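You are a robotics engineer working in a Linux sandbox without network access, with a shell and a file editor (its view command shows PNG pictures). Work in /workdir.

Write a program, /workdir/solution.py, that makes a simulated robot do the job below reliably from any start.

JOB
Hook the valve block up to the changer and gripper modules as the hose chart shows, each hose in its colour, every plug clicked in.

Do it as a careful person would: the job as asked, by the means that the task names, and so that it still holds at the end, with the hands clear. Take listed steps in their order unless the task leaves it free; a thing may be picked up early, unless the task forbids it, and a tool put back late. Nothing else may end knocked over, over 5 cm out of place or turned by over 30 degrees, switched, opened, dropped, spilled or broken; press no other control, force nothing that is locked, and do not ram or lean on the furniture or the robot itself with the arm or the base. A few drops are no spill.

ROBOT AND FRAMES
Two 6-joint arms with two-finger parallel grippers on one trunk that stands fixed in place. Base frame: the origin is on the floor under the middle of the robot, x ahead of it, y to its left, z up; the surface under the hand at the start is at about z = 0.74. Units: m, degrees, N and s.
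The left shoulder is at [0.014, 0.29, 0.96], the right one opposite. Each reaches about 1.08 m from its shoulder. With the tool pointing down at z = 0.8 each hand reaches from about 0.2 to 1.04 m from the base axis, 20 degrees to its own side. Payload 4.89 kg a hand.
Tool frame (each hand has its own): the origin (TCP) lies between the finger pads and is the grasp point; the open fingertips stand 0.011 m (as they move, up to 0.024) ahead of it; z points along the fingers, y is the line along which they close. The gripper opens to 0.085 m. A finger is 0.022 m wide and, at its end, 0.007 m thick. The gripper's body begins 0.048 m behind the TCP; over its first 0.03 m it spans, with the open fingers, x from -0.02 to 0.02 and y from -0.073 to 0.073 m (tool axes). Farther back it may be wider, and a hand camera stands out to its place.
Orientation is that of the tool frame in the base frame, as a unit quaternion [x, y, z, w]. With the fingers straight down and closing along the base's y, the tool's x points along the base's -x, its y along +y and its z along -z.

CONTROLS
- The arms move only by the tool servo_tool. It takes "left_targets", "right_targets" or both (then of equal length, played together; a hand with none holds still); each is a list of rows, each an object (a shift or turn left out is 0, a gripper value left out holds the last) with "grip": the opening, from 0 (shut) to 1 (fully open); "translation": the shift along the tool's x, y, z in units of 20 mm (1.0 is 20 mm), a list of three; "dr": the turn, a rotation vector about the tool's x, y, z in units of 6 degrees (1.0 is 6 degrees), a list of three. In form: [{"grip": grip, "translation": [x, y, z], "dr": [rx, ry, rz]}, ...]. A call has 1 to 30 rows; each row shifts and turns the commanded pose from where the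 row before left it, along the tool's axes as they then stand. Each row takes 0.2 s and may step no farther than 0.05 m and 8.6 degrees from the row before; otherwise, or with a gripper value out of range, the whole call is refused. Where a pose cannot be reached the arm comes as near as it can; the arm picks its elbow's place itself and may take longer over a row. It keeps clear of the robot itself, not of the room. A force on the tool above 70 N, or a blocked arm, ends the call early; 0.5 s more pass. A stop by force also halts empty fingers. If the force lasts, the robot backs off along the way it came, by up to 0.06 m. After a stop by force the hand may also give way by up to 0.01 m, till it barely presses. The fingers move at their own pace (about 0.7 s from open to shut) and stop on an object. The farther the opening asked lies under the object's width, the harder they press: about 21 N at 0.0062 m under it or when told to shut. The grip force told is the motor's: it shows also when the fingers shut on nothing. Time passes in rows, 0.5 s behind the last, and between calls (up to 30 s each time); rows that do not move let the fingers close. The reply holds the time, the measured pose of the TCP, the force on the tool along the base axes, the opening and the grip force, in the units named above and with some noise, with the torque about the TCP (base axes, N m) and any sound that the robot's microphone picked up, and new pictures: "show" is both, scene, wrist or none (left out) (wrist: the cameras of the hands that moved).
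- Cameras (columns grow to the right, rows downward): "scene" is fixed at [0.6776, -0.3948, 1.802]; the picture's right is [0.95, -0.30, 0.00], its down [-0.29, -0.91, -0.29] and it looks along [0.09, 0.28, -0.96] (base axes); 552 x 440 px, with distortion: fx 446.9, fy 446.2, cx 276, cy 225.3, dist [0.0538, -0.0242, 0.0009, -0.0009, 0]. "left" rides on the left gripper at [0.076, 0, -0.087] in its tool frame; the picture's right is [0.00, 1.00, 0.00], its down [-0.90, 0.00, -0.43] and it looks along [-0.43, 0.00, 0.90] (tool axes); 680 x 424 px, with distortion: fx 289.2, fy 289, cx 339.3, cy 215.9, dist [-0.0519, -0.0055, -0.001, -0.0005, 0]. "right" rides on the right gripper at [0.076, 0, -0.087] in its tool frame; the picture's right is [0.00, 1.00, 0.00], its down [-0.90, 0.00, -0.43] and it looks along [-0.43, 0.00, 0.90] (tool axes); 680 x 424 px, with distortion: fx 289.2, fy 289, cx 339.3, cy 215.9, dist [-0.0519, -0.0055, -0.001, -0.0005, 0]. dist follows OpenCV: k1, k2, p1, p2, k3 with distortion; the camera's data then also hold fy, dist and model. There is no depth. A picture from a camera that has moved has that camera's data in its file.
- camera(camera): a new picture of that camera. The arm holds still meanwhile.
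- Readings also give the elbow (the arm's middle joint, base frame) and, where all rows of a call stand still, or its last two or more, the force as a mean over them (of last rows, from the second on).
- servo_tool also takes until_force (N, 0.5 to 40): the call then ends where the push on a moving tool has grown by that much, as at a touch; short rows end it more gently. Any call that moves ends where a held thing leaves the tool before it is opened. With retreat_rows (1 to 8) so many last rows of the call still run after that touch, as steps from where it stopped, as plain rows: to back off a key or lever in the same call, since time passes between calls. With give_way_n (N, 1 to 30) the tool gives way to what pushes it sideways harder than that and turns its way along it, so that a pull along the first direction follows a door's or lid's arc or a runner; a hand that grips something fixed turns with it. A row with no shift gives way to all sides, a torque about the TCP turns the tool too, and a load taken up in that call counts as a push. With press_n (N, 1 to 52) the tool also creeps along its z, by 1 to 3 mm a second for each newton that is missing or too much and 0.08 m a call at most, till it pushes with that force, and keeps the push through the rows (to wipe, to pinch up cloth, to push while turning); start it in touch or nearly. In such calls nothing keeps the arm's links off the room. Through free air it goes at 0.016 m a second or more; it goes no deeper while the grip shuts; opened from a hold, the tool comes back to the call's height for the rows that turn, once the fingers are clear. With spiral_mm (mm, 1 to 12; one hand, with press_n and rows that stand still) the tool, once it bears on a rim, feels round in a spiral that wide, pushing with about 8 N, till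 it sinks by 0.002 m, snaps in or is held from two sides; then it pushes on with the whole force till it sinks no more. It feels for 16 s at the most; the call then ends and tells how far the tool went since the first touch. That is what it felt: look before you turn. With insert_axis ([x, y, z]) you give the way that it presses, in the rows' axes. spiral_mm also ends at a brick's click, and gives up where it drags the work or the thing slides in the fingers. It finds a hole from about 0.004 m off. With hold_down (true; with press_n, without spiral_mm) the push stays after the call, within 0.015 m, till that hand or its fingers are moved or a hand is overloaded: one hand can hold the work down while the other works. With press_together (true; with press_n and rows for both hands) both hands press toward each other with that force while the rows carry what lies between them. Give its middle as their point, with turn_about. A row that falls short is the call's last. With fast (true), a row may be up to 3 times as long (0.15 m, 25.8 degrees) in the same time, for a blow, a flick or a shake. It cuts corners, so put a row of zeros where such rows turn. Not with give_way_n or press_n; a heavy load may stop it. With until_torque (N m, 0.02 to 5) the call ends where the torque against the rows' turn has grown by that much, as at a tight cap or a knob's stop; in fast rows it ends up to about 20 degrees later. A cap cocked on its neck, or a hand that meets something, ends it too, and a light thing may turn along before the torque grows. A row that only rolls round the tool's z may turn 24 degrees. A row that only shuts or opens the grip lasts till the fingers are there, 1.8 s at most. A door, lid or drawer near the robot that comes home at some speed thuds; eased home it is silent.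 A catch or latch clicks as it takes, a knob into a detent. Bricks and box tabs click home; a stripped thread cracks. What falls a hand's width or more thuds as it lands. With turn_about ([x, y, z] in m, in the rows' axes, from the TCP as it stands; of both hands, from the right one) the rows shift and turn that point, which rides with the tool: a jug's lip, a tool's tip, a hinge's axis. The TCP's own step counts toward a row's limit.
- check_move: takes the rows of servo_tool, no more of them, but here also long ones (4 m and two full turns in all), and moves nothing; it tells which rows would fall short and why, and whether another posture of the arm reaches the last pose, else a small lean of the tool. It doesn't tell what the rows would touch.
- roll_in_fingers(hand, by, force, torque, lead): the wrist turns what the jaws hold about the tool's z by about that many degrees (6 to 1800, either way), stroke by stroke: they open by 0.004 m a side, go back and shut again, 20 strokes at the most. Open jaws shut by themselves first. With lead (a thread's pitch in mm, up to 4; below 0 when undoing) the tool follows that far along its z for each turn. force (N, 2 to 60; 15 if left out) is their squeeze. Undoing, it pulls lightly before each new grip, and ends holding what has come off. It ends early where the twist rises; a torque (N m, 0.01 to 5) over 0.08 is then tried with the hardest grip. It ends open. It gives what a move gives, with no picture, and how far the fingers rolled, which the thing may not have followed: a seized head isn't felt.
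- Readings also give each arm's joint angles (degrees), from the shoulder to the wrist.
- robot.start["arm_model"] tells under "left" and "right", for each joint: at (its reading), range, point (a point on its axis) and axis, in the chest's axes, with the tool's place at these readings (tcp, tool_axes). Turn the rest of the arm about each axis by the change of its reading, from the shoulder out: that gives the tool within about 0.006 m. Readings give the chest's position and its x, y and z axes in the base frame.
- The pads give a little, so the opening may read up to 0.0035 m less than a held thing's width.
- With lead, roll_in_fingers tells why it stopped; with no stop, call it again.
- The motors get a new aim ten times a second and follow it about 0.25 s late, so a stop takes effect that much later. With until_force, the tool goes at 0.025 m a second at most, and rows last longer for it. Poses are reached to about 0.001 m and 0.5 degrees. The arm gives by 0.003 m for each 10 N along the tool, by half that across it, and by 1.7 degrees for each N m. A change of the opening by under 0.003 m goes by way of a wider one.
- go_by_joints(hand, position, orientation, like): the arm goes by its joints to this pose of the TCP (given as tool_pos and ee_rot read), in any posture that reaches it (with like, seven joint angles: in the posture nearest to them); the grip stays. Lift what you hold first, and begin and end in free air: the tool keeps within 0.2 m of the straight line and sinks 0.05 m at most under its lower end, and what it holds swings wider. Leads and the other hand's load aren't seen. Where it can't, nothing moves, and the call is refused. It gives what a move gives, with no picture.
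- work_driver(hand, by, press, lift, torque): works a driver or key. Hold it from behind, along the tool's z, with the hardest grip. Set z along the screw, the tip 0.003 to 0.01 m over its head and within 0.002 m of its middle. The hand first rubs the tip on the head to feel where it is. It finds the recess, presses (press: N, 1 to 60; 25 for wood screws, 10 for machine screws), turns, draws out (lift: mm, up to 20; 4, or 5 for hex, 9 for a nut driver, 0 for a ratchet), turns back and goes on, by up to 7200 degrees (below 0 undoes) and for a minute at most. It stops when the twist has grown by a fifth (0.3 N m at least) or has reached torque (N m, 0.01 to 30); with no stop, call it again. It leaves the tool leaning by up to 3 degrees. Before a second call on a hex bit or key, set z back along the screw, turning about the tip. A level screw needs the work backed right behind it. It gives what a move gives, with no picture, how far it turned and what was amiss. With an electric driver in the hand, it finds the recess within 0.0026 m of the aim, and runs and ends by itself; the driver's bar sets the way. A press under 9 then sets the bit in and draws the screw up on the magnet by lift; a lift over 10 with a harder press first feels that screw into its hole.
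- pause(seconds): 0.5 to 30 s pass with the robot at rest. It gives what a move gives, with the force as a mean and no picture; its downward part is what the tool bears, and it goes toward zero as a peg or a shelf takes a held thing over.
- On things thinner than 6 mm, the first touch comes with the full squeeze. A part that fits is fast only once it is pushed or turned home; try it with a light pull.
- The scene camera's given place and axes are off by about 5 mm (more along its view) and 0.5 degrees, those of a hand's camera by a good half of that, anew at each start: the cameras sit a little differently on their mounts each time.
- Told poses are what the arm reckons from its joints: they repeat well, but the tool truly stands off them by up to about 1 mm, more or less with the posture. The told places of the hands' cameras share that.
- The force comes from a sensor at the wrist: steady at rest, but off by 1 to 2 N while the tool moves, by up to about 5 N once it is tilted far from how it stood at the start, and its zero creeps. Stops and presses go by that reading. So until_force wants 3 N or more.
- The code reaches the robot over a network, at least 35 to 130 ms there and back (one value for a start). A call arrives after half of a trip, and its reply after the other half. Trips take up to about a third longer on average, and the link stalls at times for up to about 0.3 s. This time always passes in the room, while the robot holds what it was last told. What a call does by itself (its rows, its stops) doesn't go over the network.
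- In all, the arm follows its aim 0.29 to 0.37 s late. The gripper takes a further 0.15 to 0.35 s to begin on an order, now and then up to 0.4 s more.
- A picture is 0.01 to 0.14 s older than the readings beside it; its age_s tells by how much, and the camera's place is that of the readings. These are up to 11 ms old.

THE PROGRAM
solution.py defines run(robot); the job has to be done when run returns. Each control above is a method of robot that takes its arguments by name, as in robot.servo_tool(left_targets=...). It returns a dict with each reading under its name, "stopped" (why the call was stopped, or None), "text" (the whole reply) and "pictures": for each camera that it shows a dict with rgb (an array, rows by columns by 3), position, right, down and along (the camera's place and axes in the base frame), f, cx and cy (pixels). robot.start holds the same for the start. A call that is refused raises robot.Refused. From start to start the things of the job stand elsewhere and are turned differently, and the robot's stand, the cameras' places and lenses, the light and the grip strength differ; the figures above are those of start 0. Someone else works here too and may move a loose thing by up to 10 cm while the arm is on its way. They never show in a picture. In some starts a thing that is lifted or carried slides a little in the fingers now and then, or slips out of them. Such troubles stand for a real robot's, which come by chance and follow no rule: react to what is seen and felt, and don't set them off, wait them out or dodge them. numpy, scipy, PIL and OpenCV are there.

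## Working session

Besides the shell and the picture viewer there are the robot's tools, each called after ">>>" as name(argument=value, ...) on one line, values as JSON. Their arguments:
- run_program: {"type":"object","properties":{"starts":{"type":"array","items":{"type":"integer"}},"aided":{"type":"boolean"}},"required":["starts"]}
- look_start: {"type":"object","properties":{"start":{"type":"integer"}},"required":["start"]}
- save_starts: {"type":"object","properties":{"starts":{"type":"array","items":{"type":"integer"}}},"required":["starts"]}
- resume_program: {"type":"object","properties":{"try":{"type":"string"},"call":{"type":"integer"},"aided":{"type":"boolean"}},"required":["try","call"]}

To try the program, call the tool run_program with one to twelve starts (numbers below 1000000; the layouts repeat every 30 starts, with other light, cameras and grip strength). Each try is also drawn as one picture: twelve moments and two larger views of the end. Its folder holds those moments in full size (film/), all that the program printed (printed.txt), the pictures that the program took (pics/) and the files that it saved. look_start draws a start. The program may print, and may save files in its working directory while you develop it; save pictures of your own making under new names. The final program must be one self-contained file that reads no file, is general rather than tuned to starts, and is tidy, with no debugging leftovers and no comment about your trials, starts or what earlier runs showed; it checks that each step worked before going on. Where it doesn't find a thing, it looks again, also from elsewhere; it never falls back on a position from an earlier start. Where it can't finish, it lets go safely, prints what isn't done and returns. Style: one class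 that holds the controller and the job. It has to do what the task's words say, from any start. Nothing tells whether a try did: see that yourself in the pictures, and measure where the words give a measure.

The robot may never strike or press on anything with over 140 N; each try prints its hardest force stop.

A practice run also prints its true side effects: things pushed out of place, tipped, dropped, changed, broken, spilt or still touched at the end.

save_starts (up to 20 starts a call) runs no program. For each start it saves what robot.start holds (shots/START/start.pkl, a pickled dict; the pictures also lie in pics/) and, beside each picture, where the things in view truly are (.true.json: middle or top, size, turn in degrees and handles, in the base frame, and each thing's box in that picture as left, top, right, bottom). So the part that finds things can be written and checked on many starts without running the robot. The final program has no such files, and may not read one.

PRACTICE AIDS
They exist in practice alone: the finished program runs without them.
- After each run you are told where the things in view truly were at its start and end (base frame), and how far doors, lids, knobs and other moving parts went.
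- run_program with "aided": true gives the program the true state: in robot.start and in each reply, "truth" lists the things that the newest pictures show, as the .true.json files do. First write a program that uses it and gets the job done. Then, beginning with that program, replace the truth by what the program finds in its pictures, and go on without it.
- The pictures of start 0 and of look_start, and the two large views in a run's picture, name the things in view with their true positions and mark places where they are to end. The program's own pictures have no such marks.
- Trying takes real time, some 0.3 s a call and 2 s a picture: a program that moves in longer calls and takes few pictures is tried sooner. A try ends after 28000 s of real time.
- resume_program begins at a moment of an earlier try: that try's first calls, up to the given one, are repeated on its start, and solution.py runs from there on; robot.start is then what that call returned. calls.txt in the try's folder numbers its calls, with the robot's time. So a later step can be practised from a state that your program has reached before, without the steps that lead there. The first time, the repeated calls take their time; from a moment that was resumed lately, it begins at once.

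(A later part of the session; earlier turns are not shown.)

```bash
cd /workdir; cut -c1-210 runs/009_start5/log.txt | grep -v "no hose of\|plan ->" | head -150
```

```text
   [20 t52] read_chart -> ((4,1,2),(5,0,0),(6,3,1),(7,2,2),(8,14,0),(9,13,1),(10,17,2),(11,15,0),(12,16,1)) {left:[-0.0005, -0.0003, -0.0002, 0.0071, -0.0006, 0.0001],right:[-0.0005, 0.0014, -0.0111, -0.0003, -
   [22 t58] survey -> scene(18 plugs, [2, 2, 2, 2, 2, 2, 2, 2, 2], cert 21.1) 
[22 t58] lay_aside scene(18 plugs, [2, 2, 2, 2, 2, 2, 2, 2, 2], cert 21.1) H[R(0.8244,0.1147,0.7470 y-2 p0 s0.86),R(0.8217,0.0709,0.7470 y-3 p0 s0.86) c25] ((5,0,0),(4,1,2),(6,3,1),(7,2,2),(8,14,0),(9,13,1),(12
   [25 t74] locate_part -> R(0.5991,0.1191,0.7415 y-125 p9 s0.74) 
   [28 t78] take -> None left [0.5991, 0.1191, 0.764, 55.2232, 0.0, 0.0] op 0.0036 F [-0.4 -0.1  0.6]
   [35 t102] survey -> scene(18 plugs, [2, 2, 2, 2, 2, 2, 2, 2, 2], cert 21.1) 
[35 t102] lay_aside scene(18 plugs, [2, 2, 2, 2, 2, 2, 2, 2, 2], cert 21.1) H[R(0.8299,0.1565,0.7470 y-13 p0 s0.89),R(0.8386,0.1997,0.7470 y-14 p0 s0.88) c25] ((6,3,1),(4,1,2),(5,0,0),(7,2,2),(8,14,0),(9,13,1),
   [38 t119] locate_part -> R(0.6122,0.2260,0.7433 y81 p-5 s0.76) 
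   [41 t124] take -> None left [0.6122, 0.226, 0.764, 80.5207, 0.0, 0.0] op 0.0028 F [-1.4 -0.3  2.6]
   [48 t146] survey -> scene(18 plugs, [2, 2, 2, 2, 2, 2, 2, 2, 2], cert 0.7) 
[48 t146] connect Y(0.7847,0.2628,0.7470 y5 p0 s0.85) 6
   [51 t158] locate_part -> Y(0.7850,0.2631,0.7465 y5 p1 s0.81) 
   [51 t158] crowding -> 0 
   [54 t163] take -> None left [0.7722, 0.262, 0.7673, 4.5306, 20.0, 0.0] op 0.014 F [ 0.  -0.5 -1.4]
   [55 t167] held_plug -> ([-0.0044, -0.0, 0.0242],27.4909,[-0.5939, 0.0063, 0.8045]) was [-0.0051, 0.0, 0.0237]20.0000
   [57 t171] push -> 0.0055  F [ 4.6 -2.  -5.4] op 0.014 stopped in row 12 (left hand): the force on the tool changed by as much as was asked; the commanded pose now lies on the row's line, as far along as the 
   [58 t174] push -> 0.0079 snap F [-2.6  0.1 -3.3] op 0.014 stopped in row 8 (left hand): the force on the tool changed by as much as was asked; the commanded pose now lies on the row's line, as far along as t
   [62 t180] survey -> scene(14 plugs, [1, 1, 2, 2], cert 23.7) 
[62 t180] connect Y(0.8043,0.2893,0.7470 y50 p0 s0.84) 3 6
   [64 t186] locate_part -> Y(0.8044,0.2898,0.7466 y51 p0 s0.81) 
   [64 t186] crowding -> 0 
   [67 t190] take -> None left [0.7963, 0.2797, 0.7673, 51.1913, 20.0, 0.0] op 0.014 F [-0.4  0.1 -0.1]
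   [68 t194] held_plug -> ([-0.004, -0.0, 0.0245],29.9226,[-0.5932, 0.0073, 0.805]) was [-0.0051, 0.0, 0.0237]20.0000
   [70 t198] push -> -0.0001  F [-1.9 -0.3 -2.8] op 0.014 stopped in row 9 (left hand): the force on the tool changed by as much as was asked; the commanded pose now lies on the row's line, as far along as the 
   [72 t201] push -> -0.0002  F [-2.2 -1.  -3.3] op 0.014 stopped in row 9 (left hand): the force on the tool changed by as much as was asked; the commanded pose now lies on the row's line, as far along as the 
   [74 t204] push -> -0.0001  F [-1.9 -0.7 -3.2] op 0.014 stopped in row 8 (left hand): the force on the tool changed by as much as was asked; the commanded pose now lies on the row's line, as far along as the 
   [76 t208] push -> 0.0044  F [ 0.1 -0.7 -2.7] op 0.014 stopped in row 11 (left hand): the force on the tool changed by as much as was asked; the commanded pose now lies on the row's line, as far along as the 
   [77 t210] push -> 0.0084 snap F [-0.2 -0.6 -2. ] op 0.014 stopped in row 8 (left hand): the force on the tool changed by as much as was asked; the commanded pose now lies on the row's line, as far along as t
   [81 t218] survey -> scene(16 plugs, [2, 2, 2, 2, 2, 2, 2, 2], cert 0.8) 
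[81 t218] connect B(0.8360,0.0289,0.7470 y-5 p0 s0.80) 1
   [84 t229] locate_part -> B(0.8351,0.0290,0.7473 y-7 p-1 s0.85) 
   [84 t229] crowding -> 0 
   [87 t234] take -> None left [0.8223, 0.0306, 0.7676, -7.1112, 20.0, 0.0] op 0.014 F [ 0.  -0.5 -1.8]
   [88 t238] held_plug -> ([-0.0048, -0.0, 0.0239],23.6762,[-0.5942, 0.0062, 0.8043]) was [-0.0051, 0.0, 0.0237]20.0000
   [90 t243] push -> 0.0075  F [ 5.5  0.  -2.5] op 0.014 stopped in row 12 (left hand): the force on the tool changed by as much as was asked; the commanded pose now lies on the row's line, as far along as the 
   [91 t245] push -> 0.0096 snap F [-2.5  1.1 -2. ] op 0.014 stopped in row 8 (left hand): the force on the tool changed by as much as was asked; the commanded pose now lies on the row's line, as far along as t
   [95 t251] survey -> scene(14 plugs, [1, 2, 2], cert 21.5) 
[95 t251] connect B(0.8450,-0.0221,0.7470 y-46 p0 s0.74) 4 1
   [97 t257] locate_part -> B(0.8443,-0.0211,0.7470 y-47 p-1 s0.84) 
   [97 t257] crowding -> 0 
   [100 t262] take -> None left [0.8355, -0.0117, 0.7675, -46.7095, 20.0, 0.0] op 0.014 F [ 0.2 -1.6 -1.6]
   [101 t265] held_plug -> ([-0.0041, -0.0, 0.0244],16.7648,[-0.595, 0.0062, 0.8037]) was [-0.0051, 0.0, 0.0237]20.0000
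   [103 t270] push -> 0.0063  F [ 2.9 -0.2 -2.2] op 0.014 stopped in row 12 (left hand): the force on the tool changed by as much as was asked; the commanded pose now lies on the row's line, as far along as the
   [104 t272] push -> 0.0095 snap F [-1.   0.5 -0.2] op 0.014 stopped in row 8 (left hand): the force on the tool changed by as much as was asked; the commanded pose now lies on the row's line, as far along as 
   [108 t279] survey -> scene(14 plugs, [2, 2, 2, 2, 2, 2, 2], cert 0.3) 
[108 t279] connect B(0.8500,-0.2039,0.7470 y8 p0 s0.75) 7
   [111 t288] locate_part -> B(0.8490,-0.2033,0.7477 y7 p-2 s0.83) 
   [111 t288] crowding -> 0 
   [114 t293] take -> None right [0.8362, -0.2048, 0.7679, 6.5802, 20.0, 0.0] op 0.014 F [ 0.8  0.5 -0.1]
   [115 t297] held_plug -> ([-0.0054, -0.0, 0.0234],17.3552,[-0.5746, 0.0053, 0.8184]) was [-0.0051, -0.0, 0.0237]20.0000
   [117 t302] push -> 0.0083  F [2.8 2.4 0.3] op 0.014 stopped in row 13 (right hand): the force on the tool changed by as much as was asked; the commanded pose now lies on the row's line, as far along as the t
   [118 t304] push -> 0.0110 snap F [-0.8  1.1 -0.7] op 0.014 stopped in row 8 (right hand): the force on the tool changed by as much as was asked; the commanded pose now lies on the row's line, as far along as
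   [122 t310] survey -> scene(12 plugs, [2, 2], cert 22.1) 
[122 t310] connect B(0.8420,-0.1577,0.7470 y-46 p0 s0.75) 2 7
   [125 t322] locate_part -> B(0.8412,-0.1570,0.7462 y-48 p-1 s0.80) 
   [125 t322] crowding -> 0 
   [128 t326] take -> None left [0.8327, -0.1474, 0.7671, -48.4933, 20.0, 0.0] op 0.014 F [-1.4 -1.4  1.3]
   [129 t332] held_plug -> ([-0.0046, -0.0, 0.0241],23.2436,[-0.5939, 0.0063, 0.8045]) was [-0.0051, -0.0, 0.0237]20.0000
   [131 t336] push -> 0.0083  F [ 2.6 -0.5 -3.2] op 0.014 stopped in row 12 (left hand): the force on the tool changed by as much as was asked; the commanded pose now lies on the row's line, as far along as the
   [132 t338] push -> 0.0112 snap F [-0.8 -0.4 -3.1] op 0.014 stopped in row 8 (left hand): the force on the tool changed by as much as was asked; the commanded pose now lies on the row's line, as far along as 
   [136 t347] survey -> scene(13 plugs, [2, 2, 2, 1, 2, 2, 2], cert 0.7) 
[136 t347] connect Y(0.8642,-0.2773,0.7470 y3 p0 s0.70) 12
   [139 t357] locate_part -> Y(0.8648,-0.2767,0.7484 y2 p4 s0.75) 
   [139 t357] crowding -> 0 
   [142 t361] take -> None right [0.852, -0.2772, 0.7682, 2.204, 20.0, 0.0] op 0.014 F [ 0.3 -0.1  0.4]
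   [143 t365] held_plug -> ([-0.0054, -0.0, 0.0234],20.0645,[-0.5751, 0.005, 0.818]) was [-0.0051, 0.0, 0.0237]20.0000
   [145 t370] push -> 0.0080  F [4.7 2.4 0.4] op 0.014 stopped in row 13 (right hand): the force on the tool changed by as much as was asked; the commanded pose now lies on the row's line, as far along as the t
   [146 t372] push -> 0.0103 snap F [ 0.1  0.3 -0.2] op 0.014 stopped in row 8 (right hand): the force on the tool changed by as much as was asked; the commanded pose now lies on the row's line, as far along as
   [150 t378] survey -> scene(6 plugs, [2], cert 25.3) 
[150 t378] connect Y(0.8676,-0.3196,0.7470 y-27 p0 s0.70) 16 12
   [152 t383] locate_part -> Y(0.8684,-0.3198,0.7474 y-31 p4 s0.71) 
   [152 t383] crowding -> 0 
   [155 t387] take -> None right [0.8573, -0.3133, 0.7677, -30.6724, 20.0, 0.0] op 0.014 F [ 0.5 -0.4  0.6]
   [156 t391] held_plug -> ([-0.0043, -0.0, 0.0242],27.4423,[-0.5737, 0.0034, 0.819]) was [-0.0051, 0.0, 0.0237]20.0000
   [158 t396] push -> 0.0093 snap F [ 0.4  0.3 -1.3] op 0.014 stopped in row 15 (right hand): the force on the tool changed by as much as was asked; the commanded pose now lies on the row's line, as far along a
   [162 t403] survey -> scene(10 plugs, [2, 2, 2, 2, 2], cert 1.1) 
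[162 t403] connect R(0.7910,-0.0728,0.7470 y-63 p0 s0.90) 14
   [165 t413] locate_part -> R(0.7913,-0.0736,0.7468 y-65 p1 s0.80) 
   [165 t413] crowding -> 0 
   [168 t418] take -> None right [0.7859, -0.0619, 0.7674, -65.2187, 20.0, 0.0] op 0.014 F [-1.  -0.7 -0.1]
   [169 t422] held_plug -> ([-0.005, -0.0, 0.0237],23.3094,[-0.5747, 0.0085, 0.8184]) was [-0.0051, -0.0, 0.0237]20.0000
   [171 t427] push -> 0.0079  F [2.3 0.9 1. ] op 0.014 stopped in row 13 (right hand): the force on the tool changed by as much as was asked; the commanded pose now lies on the row's line, as far along as the t
   [172 t429] push -> 0.0109 snap F [-0.1  1.3  1.3] op 0.014 stopped in row 8 (right hand): the force on the tool changed by as much as was asked; the commanded pose now lies on the row's line, as far along as
   [176 t436] survey -> scene(5 plugs, [1, 1], cert inf) 
   [178 t440] survey -> scene(9 plugs, [1, 1, 1, 1, 1], cert inf) 
   [180 t445] survey -> scene(6 plugs, [2], cert 12.5) 
[180 t445] lay_aside scene(6 plugs, [2], cert 12.5) H[R(0.9183,-0.2231,0.7440 y0 p0 s0.00),R(0.8491,0.1464,0.7470 y-122 p0 s0.62) c13] ((4,1,2),(6,3,1),(7,2,2),(12,16,1)) 0.0145
   [183 t455] locate_part -> R(0.8314,0.1322,0.7480 y49 p-7 s0.80) 
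Trying again: the fingers missed it.
   [191 t472] survey -> scene(5 plugs, [1, 1], cert inf) 
   [194 t482] survey -> scene(9 plugs, [1, 2, 2], cert 0.2) 
[194 t482] connect R(0.8498,0.1548,0.7470 y54 p0 s0.51) 8 14
   [196 t487] locate_part -> R(0.8502,0.1536,0.7463 y49 p-3 s0.89) 
   [196 t487] crowding -> 468 
   [197 t489] locate_part -> R(0.8504,0.1536,0.7463 y48 p-4 s0.74) 
   [197 t489] crowding -> 0 
   [200 t494] take -> None left [0.8418, 0.144, 0.7672, 47.8843, 20.0, 0.0] op 0.014 F [ 0.  -0.1 -0.1]
   [201 t497] held_plug -> ([-0.0055, -0.0, 0.0234],21.9310,[-0.5932, 0.0061, 0.805]) was [-0.0051, 0.0, 0.0237]20.0000
   [203 t502] push -> 0.0078  F [ 3.3 -1.1 -3. ] op 0.014 stopped in row 13 (left hand): the force on the tool changed by as much as was asked; the commanded pose now lies on the row's line, as far along as the
   [204 t504] push -> 0.0103 snap F [-2.2  0.  -1.9] op 0.014 stopped in row 8 (left hand): the force on the tool changed by as much as was asked; the commanded pose now lies on the row's line, as far along as 
seat (1, np.float64(0.6284468364901841), np.float64(-0.001))
seat (2, np.float64(0.8588985536840813), np.float64(-0.001))
seat (3, np.float64(0.8042466237040407), np.float64(0.0015))
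seat (4, np.float64(0.08817749160516541), np.float64(-0.0015))
seat (6, np.float64(0.7438487021321304), np.float64(0.0015))
seat (7, np.float64(0.7186255824159493), np.float64(-0.001))
seat (8, np.float64(0.5780021365393292), np.float64(-0.0005))
seat (12, np.float64(0.7163787824525074), np.float64(-0.0005))
seat (14, np.float64(0.8149590049870312), np.float64(-0.0005))
seat (16, np.float64(0.7450793985891241), np.float64(0.0005))
   [213 t527] survey -> scene(9 plugs, [1, 2, 2, 2, 2], cert 0.6) 
[213 t527] lay_aside scene(9 plugs, [1, 2, 2, 2, 2], cert 0.6) H[B(0.9025,-0.4294,0.7470 y-0 p0 s0.73),B(0.9042,-0.3858,0.7470 y-2 p0 s0.70) c24] ((4,1,2),(6,3,1),(7,2,2),(8,14,0),(12,16,1)) -0.1928
   [216 t539] locate_part -> B(0.6719,-0.3975,0.7428 y78 p-7 s0.69) 
   [219 t544] take -> None right [0.6719, -0.3975, 0.764, 77.7358, 0.0, 0.0] op 0.0036 F [ 0.5 -0.3  0.4]
   [225 t564] survey -> scene(8 plugs, [1, 2, 1, 2, 2], cert 0.8) 
[225 t564] connect B(0.8123,-0.3569,0.7470 y-7 p0 s0.77) 17
   [228 t574] locate_part -> B(0.8115,-0.3564,0.7472 y-9 p1 s0.81) 
   [228 t574] crowding -> 0 
   [231 t578] take -> None right [0.7988, -0.3544, 0.7676, -8.9374, 20.0, 0.0] op 0.014 F [ 0.2 -0.5  0.6]
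   [232 t581] held_plug -> ([-0.006, -0.0, 0.0231],21.0054,[-0.5728, 0.0073, 0.8197]) was [-0.0051, -0.0, 0.0237]20.0000
   [234 t586] push -> 0.0090  F [ 4.7  0.5 -0.4] op 0.014 stopped in row 14 (right hand): the force on the tool changed by as much as was asked; the commanded pose now lies on the row's line, as far along as th
   [235 t588] push -> 0.0113 snap F [-0.6 -0.3 -0.6] op 0.014 stopped in row 8 (right hand): the force on the tool changed by as much as was asked; the commanded pose now lies on the row's line, as far along as
   [239 t594] survey -> scene(1 plugs, [2], cert 25.0) 
[239 t594] connect B(0.8316,-0.4464,0.7470 y-27 p0 s0.75) 10 17
   [241 t599] locate_part -> B(0.8305,-0.4453,0.7482 y-24 p-1 s0.80) 
   [241 t599] crowding -> 0 
   [244 t604] take -> None right [0.8188, -0.44, 0.7681, -24.285, 20.0, 0.0] op 0.014 F [ 0.  -0.3  0.7]
   [245 t609] held_plug -> ([-0.0048, -0.0, 0.0239],18.1816,[-0.5755, 0.0066, 0.8178]) was [-0.0051, 0.0, 0.0237]20.0000
   [247 t614] push -> 0.0081  F [ 3.2  0.8 -1. ] op 0.014 stopped in row 14 (right hand): the force on the tool changed by as much as was asked; the commanded pose now lies on the row's line, as far along as th
   [248 t616] push -> 0.0113 snap F [-1.3 -0.5 -0.2] op 0.014 stopped in row 8 (right hand): the force on the tool changed by as much as was asked; the commanded pose now lies on the row's line, as far along as
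   [252 t625] survey -> scene(8 plugs, [1, 2, 2, 1, 2], cert 1.1) 
[252 t625] lay_aside scene(8 plugs, [1, 2, 2, 1, 2], cert 1.1) H[R(0.8134,0.5910,0.7470 y20 p0 s0.89),R(0.8592,0.4681,0.7470 y5 p0 s0.69) c1] ((4,1,2),(6,3,1),(7,2,2),(8,14,0),(10,17,2),(12,16,1)) -0.1753
   [255 t637] locate_part -> R(0.6265,0.4776,0.7414 y-87 p-1 s0.74) 
   [258 t642] take -> None left [0.6265, 0.4776, 0.764, -86.9358, 0.0, 0.0] op 0.0032 F [ 0.1 -0.1  1. ]
   [264 t662] survey -> scene(7 plugs, [1, 2, 2, 2], cert 6.5) 
[264 t662] lay_aside scene(7 plugs, [1, 2, 2, 2], cert 6.5) H[Y(0.7485,0.3968,0.7470 y2 p0 s0.86),Y(0.7446,0.3348,0.7470 y-7 p0 s0.81) c24] ((4,1,2),(6,3,1),(7,2,2),(8,14,0),(10,17,2),(12,16,1),(5,0,0)) -0.1054
   [267 t672] locate_part -> Y(0.5672,0.3962,0.7419 y176 p-1 s0.93) 
   [270 t677] take -> None left [0.5672, 0.3962, 0.764, -4.4598, 0.0, 0.0] op 0.0032 F [0.  0.  0.6]
   [278 t704] survey -> scene(7 plugs, [1, 2, 2, 2], cert 4.5) 
[278 t704] connect R(0.8305,0.3617,0.7470 y-9 p0 s0.88) 5
   [281 t713] locate_part -> R(0.8310,0.3628,0.7465 y-8 p-1 s0.86) 
   [281 t713] crowding -> 0 
   [284 t717] take -> None left [0.8183, 0.3646, 0.7673, -8.2025, 20.0, 0.0] op 0.014 F [-0.4 -0.3 -1.7]
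   [285 t722] held_plug -> ([-0.0047, -0.0, 0.024],22.1198,[-0.593, 0.0074, 0.8052]) was [-0.0051, 0.0, 0.0237]20.0000
   [287 t725] push -> -0.0029  F [-2.5  0.  -1.7] op 0.014 stopped in row 8 (left hand): the force on the tool changed by as much as was asked; the commanded pose now lies on the row's line, as far along as the
   [289 t729] push -> 0.0009  F [-1.5 -0.1 -1.9] op 0.014 stopped in row 9 (left hand): the force on the tool changed by as much as was asked; the commanded pose now lies on the row's line, as far along as the 
   [291 t733] push -> 0.0092  F [-1.1 -0.5 -4.5] op 0.014 stopped in row 14 (left hand): the force on the tool changed by as much as was asked; the commanded pose now lies on the row's line, as far along as the
   [292 t735] push -> 0.0101  F [-1.9 -0.5 -3. ] op 0.014 stopped in row 7 (left hand): the force on the tool changed by as much as was asked; the commanded pose now lies on the row's line, as far along as the 
   [294 t739] push -> 0.0022  F [-2.5 -0.3 -1.3] op 0.014 stopped in row 11 (left hand): the force on the tool changed by as much as was asked; the commanded pose now lies on the row's line, as far along as the
   [296 t743] push -> 0.0049  F [-2.3 -0.4 -1.5] op 0.014 stopped in row 12 (left hand): the force on the tool changed by as much as was asked; the commanded pose now lies on the row's line, as far along as the
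```

View /workdir/runs/009_start5/film.png

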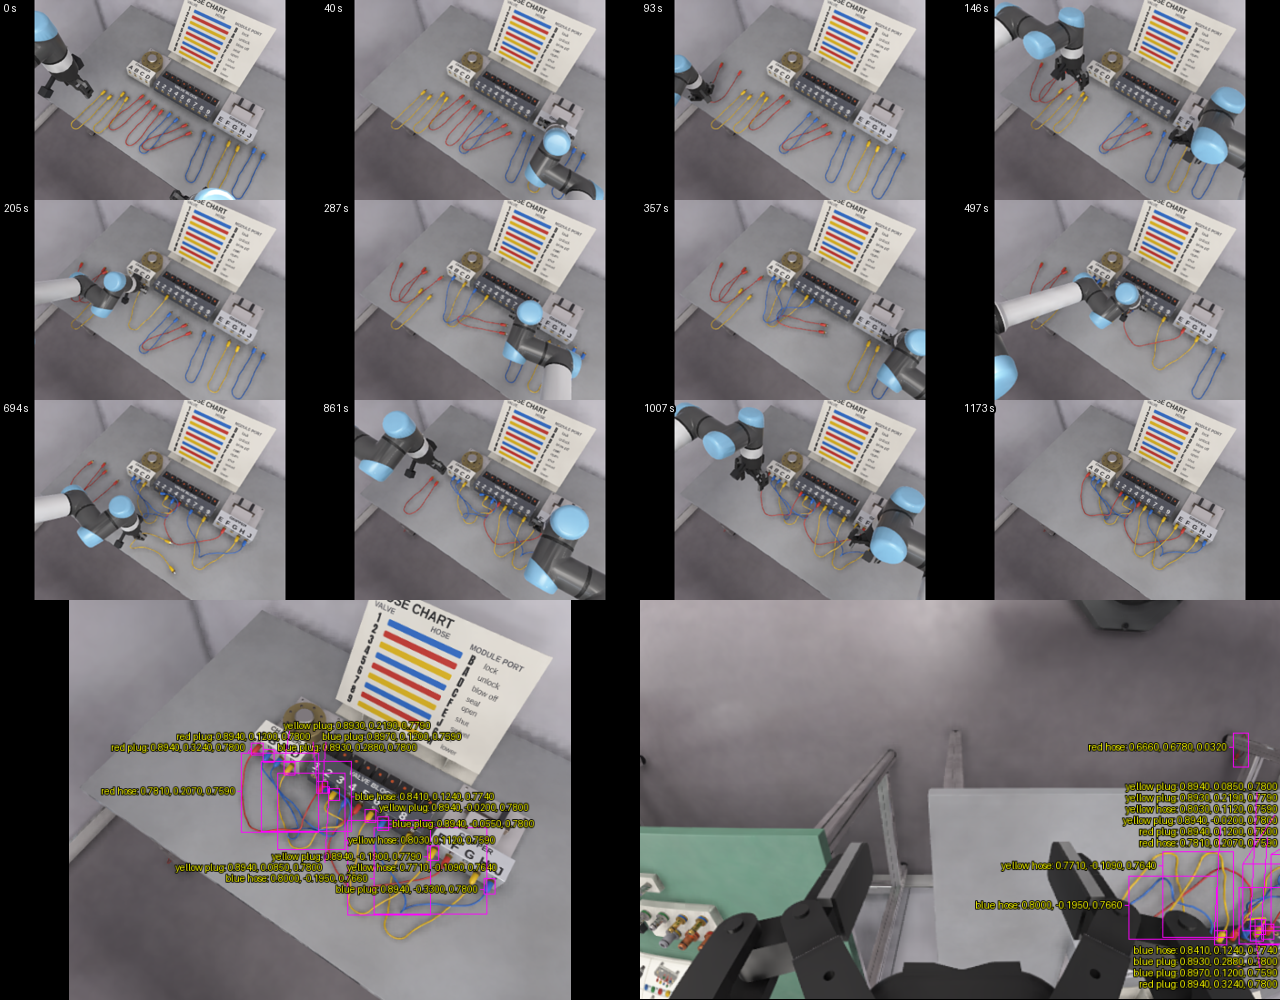

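```bash
cd /workdir; cat > lg.sh <<'E'
#!/bin/bash
# compact log
sed -E 's/ stopped in row.*//; s/scene\([^)]*\) H/H/; s/\(\([0-9,()]*\)\)//; s/,0\.7470//g; s/\[-0\.5[0-9]*, [-0-9.]*, 0\.8[0-9]*\]//; s/([0-9]\.[0-9]{3})[0-9]/\1/g; s/np.float64//g' runs/$1/log.txt | cut -c1-${2:-150}
E
chmod +x lg.sh; ./lg.sh 009_start5 | tail -n +151 | grep -v "no hose of\|held_plug\|crowding -> 0" | head -62; echo; ./lg.sh 009_start0 | grep -v "no hose of\|held_plug\|crowding -> 0\|push\|take\|locate_part" | head -130
```

```text
   [278 t704] plan ->  
[278 t704] connect R(0.830,0.361 y-9 p0 s0.88) 5
   [281 t713] locate_part -> R(0.831,0.362,0.746 y-8 p-1 s0.86) 
   [284 t717] take -> None left [0.818, 0.364, 0.767, -8.202, 20.0, 0.0] op 0.014 F [-0.4 -0.3 -1.7]
   [287 t725] push -> -0.002  F [-2.5  0.  -1.7] op 0.014
   [289 t729] push -> 0.000  F [-1.5 -0.1 -1.9] op 0.014
   [291 t733] push -> 0.009  F [-1.1 -0.5 -4.5] op 0.014
   [292 t735] push -> 0.010  F [-1.9 -0.5 -3. ] op 0.014
   [294 t739] push -> 0.002  F [-2.5 -0.3 -1.3] op 0.014
   [296 t743] push -> 0.004  F [-2.3 -0.4 -1.5] op 0.014
   [297 t744] push -> 0.005  F [-3.1 -0.2 -2.2] op 0.014
   [299 t748] push -> 0.002  F [-2.6  0.4 -1.6] op 0.014
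Trying again: the plug would not click in.
   [305 t762] survey -> scene(7 plugs, [2, 2, 2, 1], cert 25.4) 
   [305 t762] plan ->  
[305 t762] connect Y(0.680,-0.138 y-76 p0 s0.77) 13
   [308 t773] locate_part -> Y(0.681,-0.139,0.746 y-75 p1 s0.66) 
   [311 t777] take -> None right [0.678, -0.127, 0.767, -74.966, 20.0, 0.0] op 0.014 F [ 0.3 -1.1 -0.5]
   [314 t785] push -> 0.001  F [-2.5  0.4 -0.2] op 0.014
   [316 t789] push -> 0.009 snap F [ 0.   0.3 -1.1] op 0.014
   [320 t796] survey -> scene(3 plugs, [2], cert 25.6) 
[320 t796] connect Y(0.710,-0.068 y18 p0 s0.79) 9 13
   [322 t800] locate_part -> Y(0.710,-0.067,0.748 y18 p4 s0.74) 
   [322 t800] crowding -> 192 
   [323 t802] locate_part -> Y(0.711,-0.067,0.747 y18 p1 s0.69) 
   [326 t806] take -> None right [0.698, -0.071, 0.767, 17.996, 20.0, 0.0] op 0.014 F [1.  0.5 0.6]
   [329 t815] push -> 0.008  F [4.7 2.8 0.3] op 0.014
   [330 t817] push -> 0.010 snap F [-1.   2.2 -0.2] op 0.014
   [334 t825] survey -> scene(7 plugs, [2, 2, 1, 1], cert 25.2) 
   [334 t825] plan ->  
[334 t825] lay_aside H[R(0.850,0.556 y-13 p0 s0.89),R(0.880,0.488 y5 p0 s0.86) c26]  -0.175
   [337 t836] locate_part -> R(0.651,0.498,0.741 y-78 p-4 s0.73) 
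   [340 t841] take -> None left [0.651, 0.498, 0.764, -77.852, 0.0, 0.0] op 0.003 F [ 0.3 -0.2  0.8]
   [346 t863] survey -> scene(4 plugs, [2, 1, 1], cert 25.4) 
   [346 t863] plan ->  
[346 t863] connect R(0.836,0.397 y-0 p0 s0.88) 0
   [349 t872] locate_part -> R(0.837,0.397,0.746 y-0 p-1 s0.88) 
   [352 t876] take -> None left [0.824, 0.397, 0.767, -0.405, 20.0, 0.0] op 0.014 F [-0.3 -0.3 -1.5]
   [355 t884] push -> 0.007  F [ 3.7  0.3 -2.8] op 0.014
   [356 t886] push -> 0.010 snap F [-1.   0.3 -2.7] op 0.014
   [360 t892] survey -> scene(2 plugs, [2], cert 22.6) 
[360 t892] connect R(0.882,0.221 y-5 p0 s0.75) 5 0
   [362 t896] locate_part -> R(0.882,0.220,0.745 y-12 p-3 s0.70) 
   [362 t896] crowding -> 1872 
   [363 t898] locate_part -> R(0.882,0.221,0.746 y-7 p1 s0.61) 
   [363 t898] crowding -> 702 
[363 t898] lay_aside H[R(0.917,0.321,0.744 y0 p0 s0.00),R(0.882,0.221 y-5 p0 s0.75) c23]  0.119
   [365 t904] locate_part -> R(0.821,0.230,0.743 y-9 p6 s0.93) 
Trying again: the fingers missed it.
   [372 t917] survey -> scene(1 plugs, [2], cert 22.8) 
[372 t917] connect R(0.884,0.238 y-3 p0 s0.73) 5 0
   [374 t921] locate_part -> R(0.883,0.239,0.748 y-1 p3 s0.61) 
   [374 t921] crowding -> 1410 
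   [375 t923] locate_part -> R(0.883,0.239,0.747 y-1 p-1 s0.59) 
   [375 t923] crowding -> 1260 
[375 t923] lay_aside H[R(0.916,0.329,0.744 y0 p0 s0.00),R(0.884,0.238 y-3 p0 s0.73) c23]  0.119
   [377 t928] locate_part -> R(0.794,0.243,0.741 y-6 p1 s0.92) 
   [380 t932] take -> None left [0.794, 0.243, 0.764, -6.169, 0.0, 0.0] op 0.003 F [0.8 1.5 3.3]
   [386 t948] survey -> scene(1 plugs, [2], cert 24.3) 
[386 t948] connect R(0.692,0.352 y-14 p0 s0.88) 5 0
   [388 t952] locate_part -> R(0.691,0.353,0.747 y-12 p-6 s0.84) 
   [391 t957] take -> None left [0.681, 0.355, 0.769, -12.188, 14.051, 0.0] op 0.014 F [-0.3  0.3 -1.2]

   [20 t52] read_chart ->  {left:[-0.001, -0.001, -0.002, 0.000, -0.001, -0.003],right:[0.001, -0.002, 0.001, 0.001, -0.001, 0.002]}
   [22 t57] survey -> scene(18 plugs, [2, 2, 2, 2, 2, 2, 2, 2, 2], cert 17.0) 
   [22 t57] plan ->  
[22 t57] lay_aside H[R(0.846,-0.115 y-7 p0 s0.87),R(0.841,-0.158 y-6 p0 s0.84) c25]  -0.154
   [35 t100] survey -> scene(17 plugs, [2, 2, 1, 2, 2, 2, 2, 2, 2], cert 15.8) 
   [35 t100] plan ->  
[35 t100] lay_aside H[R(0.783,0.147 y-3 p0 s0.84),R(0.779,0.103 y-4 p0 s0.83) c18]  -0.154
   [48 t141] survey -> scene(17 plugs, [2, 2, 1, 2, 2, 2, 2, 2, 2], cert 1.7) 
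   [48 t141] plan ->  
[48 t141] lay_aside H[R(0.742,-0.053 y-71 p0 s0.84),R(0.833,0.066 y-4 p0 s0.78) c2]  -0.154
   [60 t180] survey -> scene(17 plugs, [2, 2, 1, 2, 2, 2, 2, 2, 2], cert 7.0) 
   [60 t180] plan ->  
[60 t180] lay_aside H[R(0.863,0.123 y-22 p0 s0.82),R(0.726,-0.057 y-91 p0 s0.81) c7]  0.172
   [73 t219] survey -> scene(16 plugs, [1, 2, 1, 2, 2, 2, 2, 2, 2], cert 8.8) 
   [73 t219] plan ->  
[73 t219] lay_aside H[B(0.810,-0.076 y-6 p0 s0.83),B(0.788,0.051 y17 p0 s0.79) c18]  0.172
   [86 t258] survey -> scene(15 plugs, [2, 1, 2, 2, 2, 2, 2, 2], cert 15.9) 
   [86 t258] plan ->  
[86 t258] connect Y(0.858,0.171 y2 p0 s0.74) 6
   [100 t290] survey -> scene(11 plugs, [1, 1, 2, 2], cert 22.5) 
[100 t290] connect Y(0.867,0.248 y32 p0 s0.76) 3 6
   [113 t317] survey -> scene(14 plugs, [2, 1, 1, 2, 2, 2, 2, 2], cert 15.4) 
   [113 t317] plan ->  
[113 t317] connect B(0.801,0.196 y48 p0 s0.81) 4
   [116 t327] crowding -> 144 
   [117 t328] crowding -> 126 
   [119 t334] survey -> scene(14 plugs, [2, 1, 1, 2, 2, 2, 2, 2], cert 15.9) 
   [119 t334] plan ->  
[119 t334] lay_aside H[B(0.778,-0.205 y25 p0 s0.81),B(0.797,-0.245 y27 p0 s0.79) c16]  0.102
   [131 t371] survey -> scene(12 plugs, [2, 2, 2, 2, 2, 2], cert 20.3) 
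   [131 t371] plan ->  
[131 t371] lay_aside H[Y(0.711,-0.310 y-22 p0 s0.71),Y(0.728,-0.299 y-34 p0 s0.70) c25]  -0.258
   [145 t413] survey -> scene(12 plugs, [2, 2, 2, 2, 2, 2], cert 20.3) 
   [145 t413] plan ->  
[145 t413] connect R(0.726,-0.065 y-62 p0 s0.84) 8
   [158 t443] survey -> scene(8 plugs, [2], cert 26.2) 
[158 t443] connect R(0.620,-0.179 y-106 p0 s0.82) 14 8
   [171 t474] survey -> scene(10 plugs, [2, 2, 2, 2, 2], cert 20.4) 
   [171 t474] plan ->  
[171 t474] lay_aside H[B(0.765,-0.398 y24 p0 s0.80),B(0.799,-0.495 y24 p0 s0.77) c23]  0.102
   [183 t512] survey -> scene(11 plugs, [1, 2, 2, 2, 2, 2], cert 5.0) 
   [183 t512] plan ->  
[183 t512] connect B(0.901,-0.438 y24 p0 s0.70) 10
   [197 t545] survey -> scene(6 plugs, [1, 2, 2], cert 23.9) 
[197 t545] lay_aside H[B(0.918,-0.087,0.744 y0 p0 s0.00),B(0.897,-0.401 y-62 p0 s0.64) c24]  -0.378
   [208 t571] survey -> scene(6 plugs, [2, 2], cert 24.1) 
[208 t571] lay_aside H[B(0.918,-0.087,0.744 y0 p0 s0.00),B(0.898,-0.400 y-61 p0 s0.65) c24]  -0.378
Trying again: a move ended early:
   [216 t589] survey -> scene(6 plugs, [1, 2, 2], cert 24.3) 
[216 t589] lay_aside H[B(0.918,-0.087,0.744 y0 p0 s0.00),B(0.897,-0.400 y-62 p0 s0.65) c24]  -0.378
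   [227 t614] survey -> scene(7 plugs, [1, 2, 2], cert 24.0) 
[227 t614] connect B(0.753,-0.371 y-75 p0 s0.80) 17 10
   [240 t644] survey -> scene(9 plugs, [1, 2, 2, 2, 2], cert 20.4) 
   [240 t644] plan ->  
[240 t644] lay_aside H[Y(0.953,0.392 y0 p0 s0.66),Y(0.952,0.348 y-1 p0 s0.64) c25]  -0.154
   [252 t679] survey -> scene(9 plugs, [1, 2, 2, 2, 2], cert 20.7) 
   [252 t679] plan ->  
[252 t679] lay_aside H[Y(0.800,0.337 y-36 p0 s0.78),Y(0.803,0.314 y-12 p0 s0.74) c25]  -0.154
   [264 t715] survey -> scene(9 plugs, [1, 2, 2, 2, 2], cert 20.6) 
   [264 t715] plan ->  
[264 t715] lay_aside H[Y(0.812,0.374 y-21 p0 s0.77),Y(0.797,0.306 y-12 p0 s0.75) c25]  -0.154
   [276 t750] survey -> scene(8 plugs, [2, 2, 2, 2], cert 21.0) 
   [276 t750] plan ->  
[276 t750] lay_aside H[B(0.908,-0.546 y-64 p0 s0.61),B(0.907,-0.601 y-34 p0 s0.59) c25]  0.102
   [289 t792] survey -> scene(8 plugs, [2, 2, 2, 2], cert 10.3) 
   [289 t792] plan ->  
[289 t792] lay_aside H[Y(0.793,0.305 y-6 p0 s0.77),Y(0.822,0.391 y-12 p0 s0.76) c25]  -0.154
   [301 t826] survey -> scene(8 plugs, [2, 2, 2, 2], cert 11.4) 
   [301 t826] plan ->  
[301 t826] lay_aside H[Y(0.792,0.305 y-8 p0 s0.79),Y(0.819,0.394 y-16 p0 s0.78) c26]  -0.154
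   [313 t862] survey -> scene(8 plugs, [2, 2, 2, 2], cert 10.7) 
   [313 t862] plan ->  
[313 t862] lay_aside H[Y(0.820,0.390 y-15 p0 s0.79),Y(0.793,0.307 y-7 p0 s0.78) c25]  -0.154
   [325 t896] survey -> scene(8 plugs, [2, 2, 2, 2], cert 10.9) 
   [325 t896] plan ->  
[325 t896] lay_aside H[Y(0.817,0.380 y-22 p0 s0.78),Y(0.795,0.300 y-11 p0 s0.76) c25]  -0.154
   [337 t932] survey -> scene(8 plugs, [2, 2, 2, 2], cert 11.5) 
   [337 t932] plan ->  
[337 t932] lay_aside H[Y(0.785,0.300 y-24 p0 s0.80),Y(0.837,0.397 y-24 p0 s0.74) c26]  -0.154
   [349 t967] survey -> scene(8 plugs, [2, 2, 2, 2], cert 10.7) 
   [349 t967] plan ->  
[349 t967] lay_aside H[Y(0.789,0.295 y-10 p0 s0.77),Y(0.814,0.368 y-24 p0 s0.76) c26]  -0.154
   [361 t1003] survey -> scene(8 plugs, [2, 2, 2, 2], cert 11.1) 
   [361 t1003] plan ->  
[361 t1003] lay_aside H[Y(0.817,0.384 y-19 p0 s0.78),Y(0.794,0.305 y-9 p0 s0.77) c26]  -0.154
   [373 t1038] survey -> scene(8 plugs, [2, 2, 2, 2], cert 11.0) 
   [373 t1038] plan ->  
[373 t1038] lay_aside H[Y(0.821,0.404 y-10 p0 s0.77),Y(0.793,0.293 y-15 p0 s0.77) c26]  -0.154
   [385 t1072] survey -> scene(8 plugs, [2, 2, 2, 2], cert 11.6) 
   [385 t1072] plan ->  
[385 t1072] lay_aside H[Y(0.788,0.310 y-3 p0 s0.78),Y(0.814,0.377 y-24 p0 s0.77) c26]  -0.154
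   [397 t1108] survey -> scene(10 plugs, [1, 2, 2, 2, 2], cert 10.1) 
   [397 t1108] plan ->  
[397 t1108] lay_aside H[Y(0.791,0.314 y1 p0 s0.80),Y(0.813,0.374 y-21 p0 s0.77) c25]  -0.154
   [409 t1143] survey -> scene(8 plugs, [2, 2, 2, 2], cert 10.6) 
   [409 t1143] plan ->  
[409 t1143] lay_aside H[Y(0.785,0.310 y-1 p0 s0.78),Y(0.815,0.375 y-23 p0 s0.74) c26]  -0.154
   [421 t1178] survey -> scene(9 plugs, [1, 2, 2, 2, 2], cert 11.1) 
   [421 t1178] plan ->  
[421 t1178] lay_aside H[Y(0.786,0.310 y-2 p0 s0.79),Y(0.818,0.374 y-23 p0 s0.78) c26]  -0.154
   [433 t1215] survey -> scene(8 plugs, [2, 2, 2, 2], cert 11.4) 
   [433 t1215] plan ->  
[433 t1215] lay_aside H[Y(0.779,0.306 y-15 p0 s0.79),Y(0.819,0.362 y-41 p0 s0.76) c25]  -0.154
   [445 t1250] survey -> scene(10 plugs, [1, 2, 2, 2, 2], cert 11.2) 
   [445 t1250] plan ->  
[445 t1250] lay_aside H[Y(0.774,0.291 y-28 p0 s0.81),Y(0.845,0.351 y-45 p0 s0.75) c24]  -0.154
   [457 t1284] survey -> scene(13 plugs, [1, 2, 2, 2, 2], cert 8.0) 
   [457 t1284] plan ->  
[457 t1284] lay_aside H[Y(1.007,0.483 y-90 p0 s0.69),Y(0.766,0.227 y-145 p0 s0.62) c8]  -0.154
Trying again: there is no way to lay the hose aside.
   [459 t1290] survey -> scene(12 plugs, [1, 2, 2, 2, 2], cert 7.6) 
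   [459 t1290] plan ->  
[459 t1290] connect B(0.626,0.253 y93 p0 s0.79) 2
   [462 t1301] crowding -> 744 
   [477 t1331] survey -> scene(6 plugs, [1, 2, 2], cert 8.6) 
[477 t1331] connect B(0.731,0.098 y12 p0 s0.83) 7 2
   [479 t1336] crowding -> 348 
   [480 t1338] crowding -> 282 
[480 t1338] lay_aside H[B(0.918,0.209,0.744 y0 p0 s0.00),B(0.731,0.098 y12 p0 s0.83) c9]  -0.000
   [491 t1364] survey -> scene(6 plugs, [2, 2], cert 22.1) 
[491 t1364] connect B(0.748,0.090 y-30 p0 s0.86) 7 2
   [493 t1369] crowding -> 348 
   [494 t1371] crowding -> 342 
[494 t1371] lay_aside H[B(0.918,0.210,0.744 y0 p0 s0.00),B(0.748,0.090 y-30 p0 s0.86) c22]  -0.000
   [505 t1398] survey -> scene(5 plugs, [2, 1], cert 2.1) 
   [507 t1403] survey -> scene(6 plugs, [2, 2], cert 3.8) 
[507 t1403] connect B(0.805,0.379 y66 p0 s0.77) 7 2
   [520 t1435] survey -> scene(7 plugs, [1, 2, 2, 2], cert 8.6) 
   [520 t1435] plan ->  
[520 t1435] lay_aside H[Y(0.738,0.179 y-117 p0 s0.80),Y(0.731,0.153 y-152 p0 s0.68) c9]  -0.154
```

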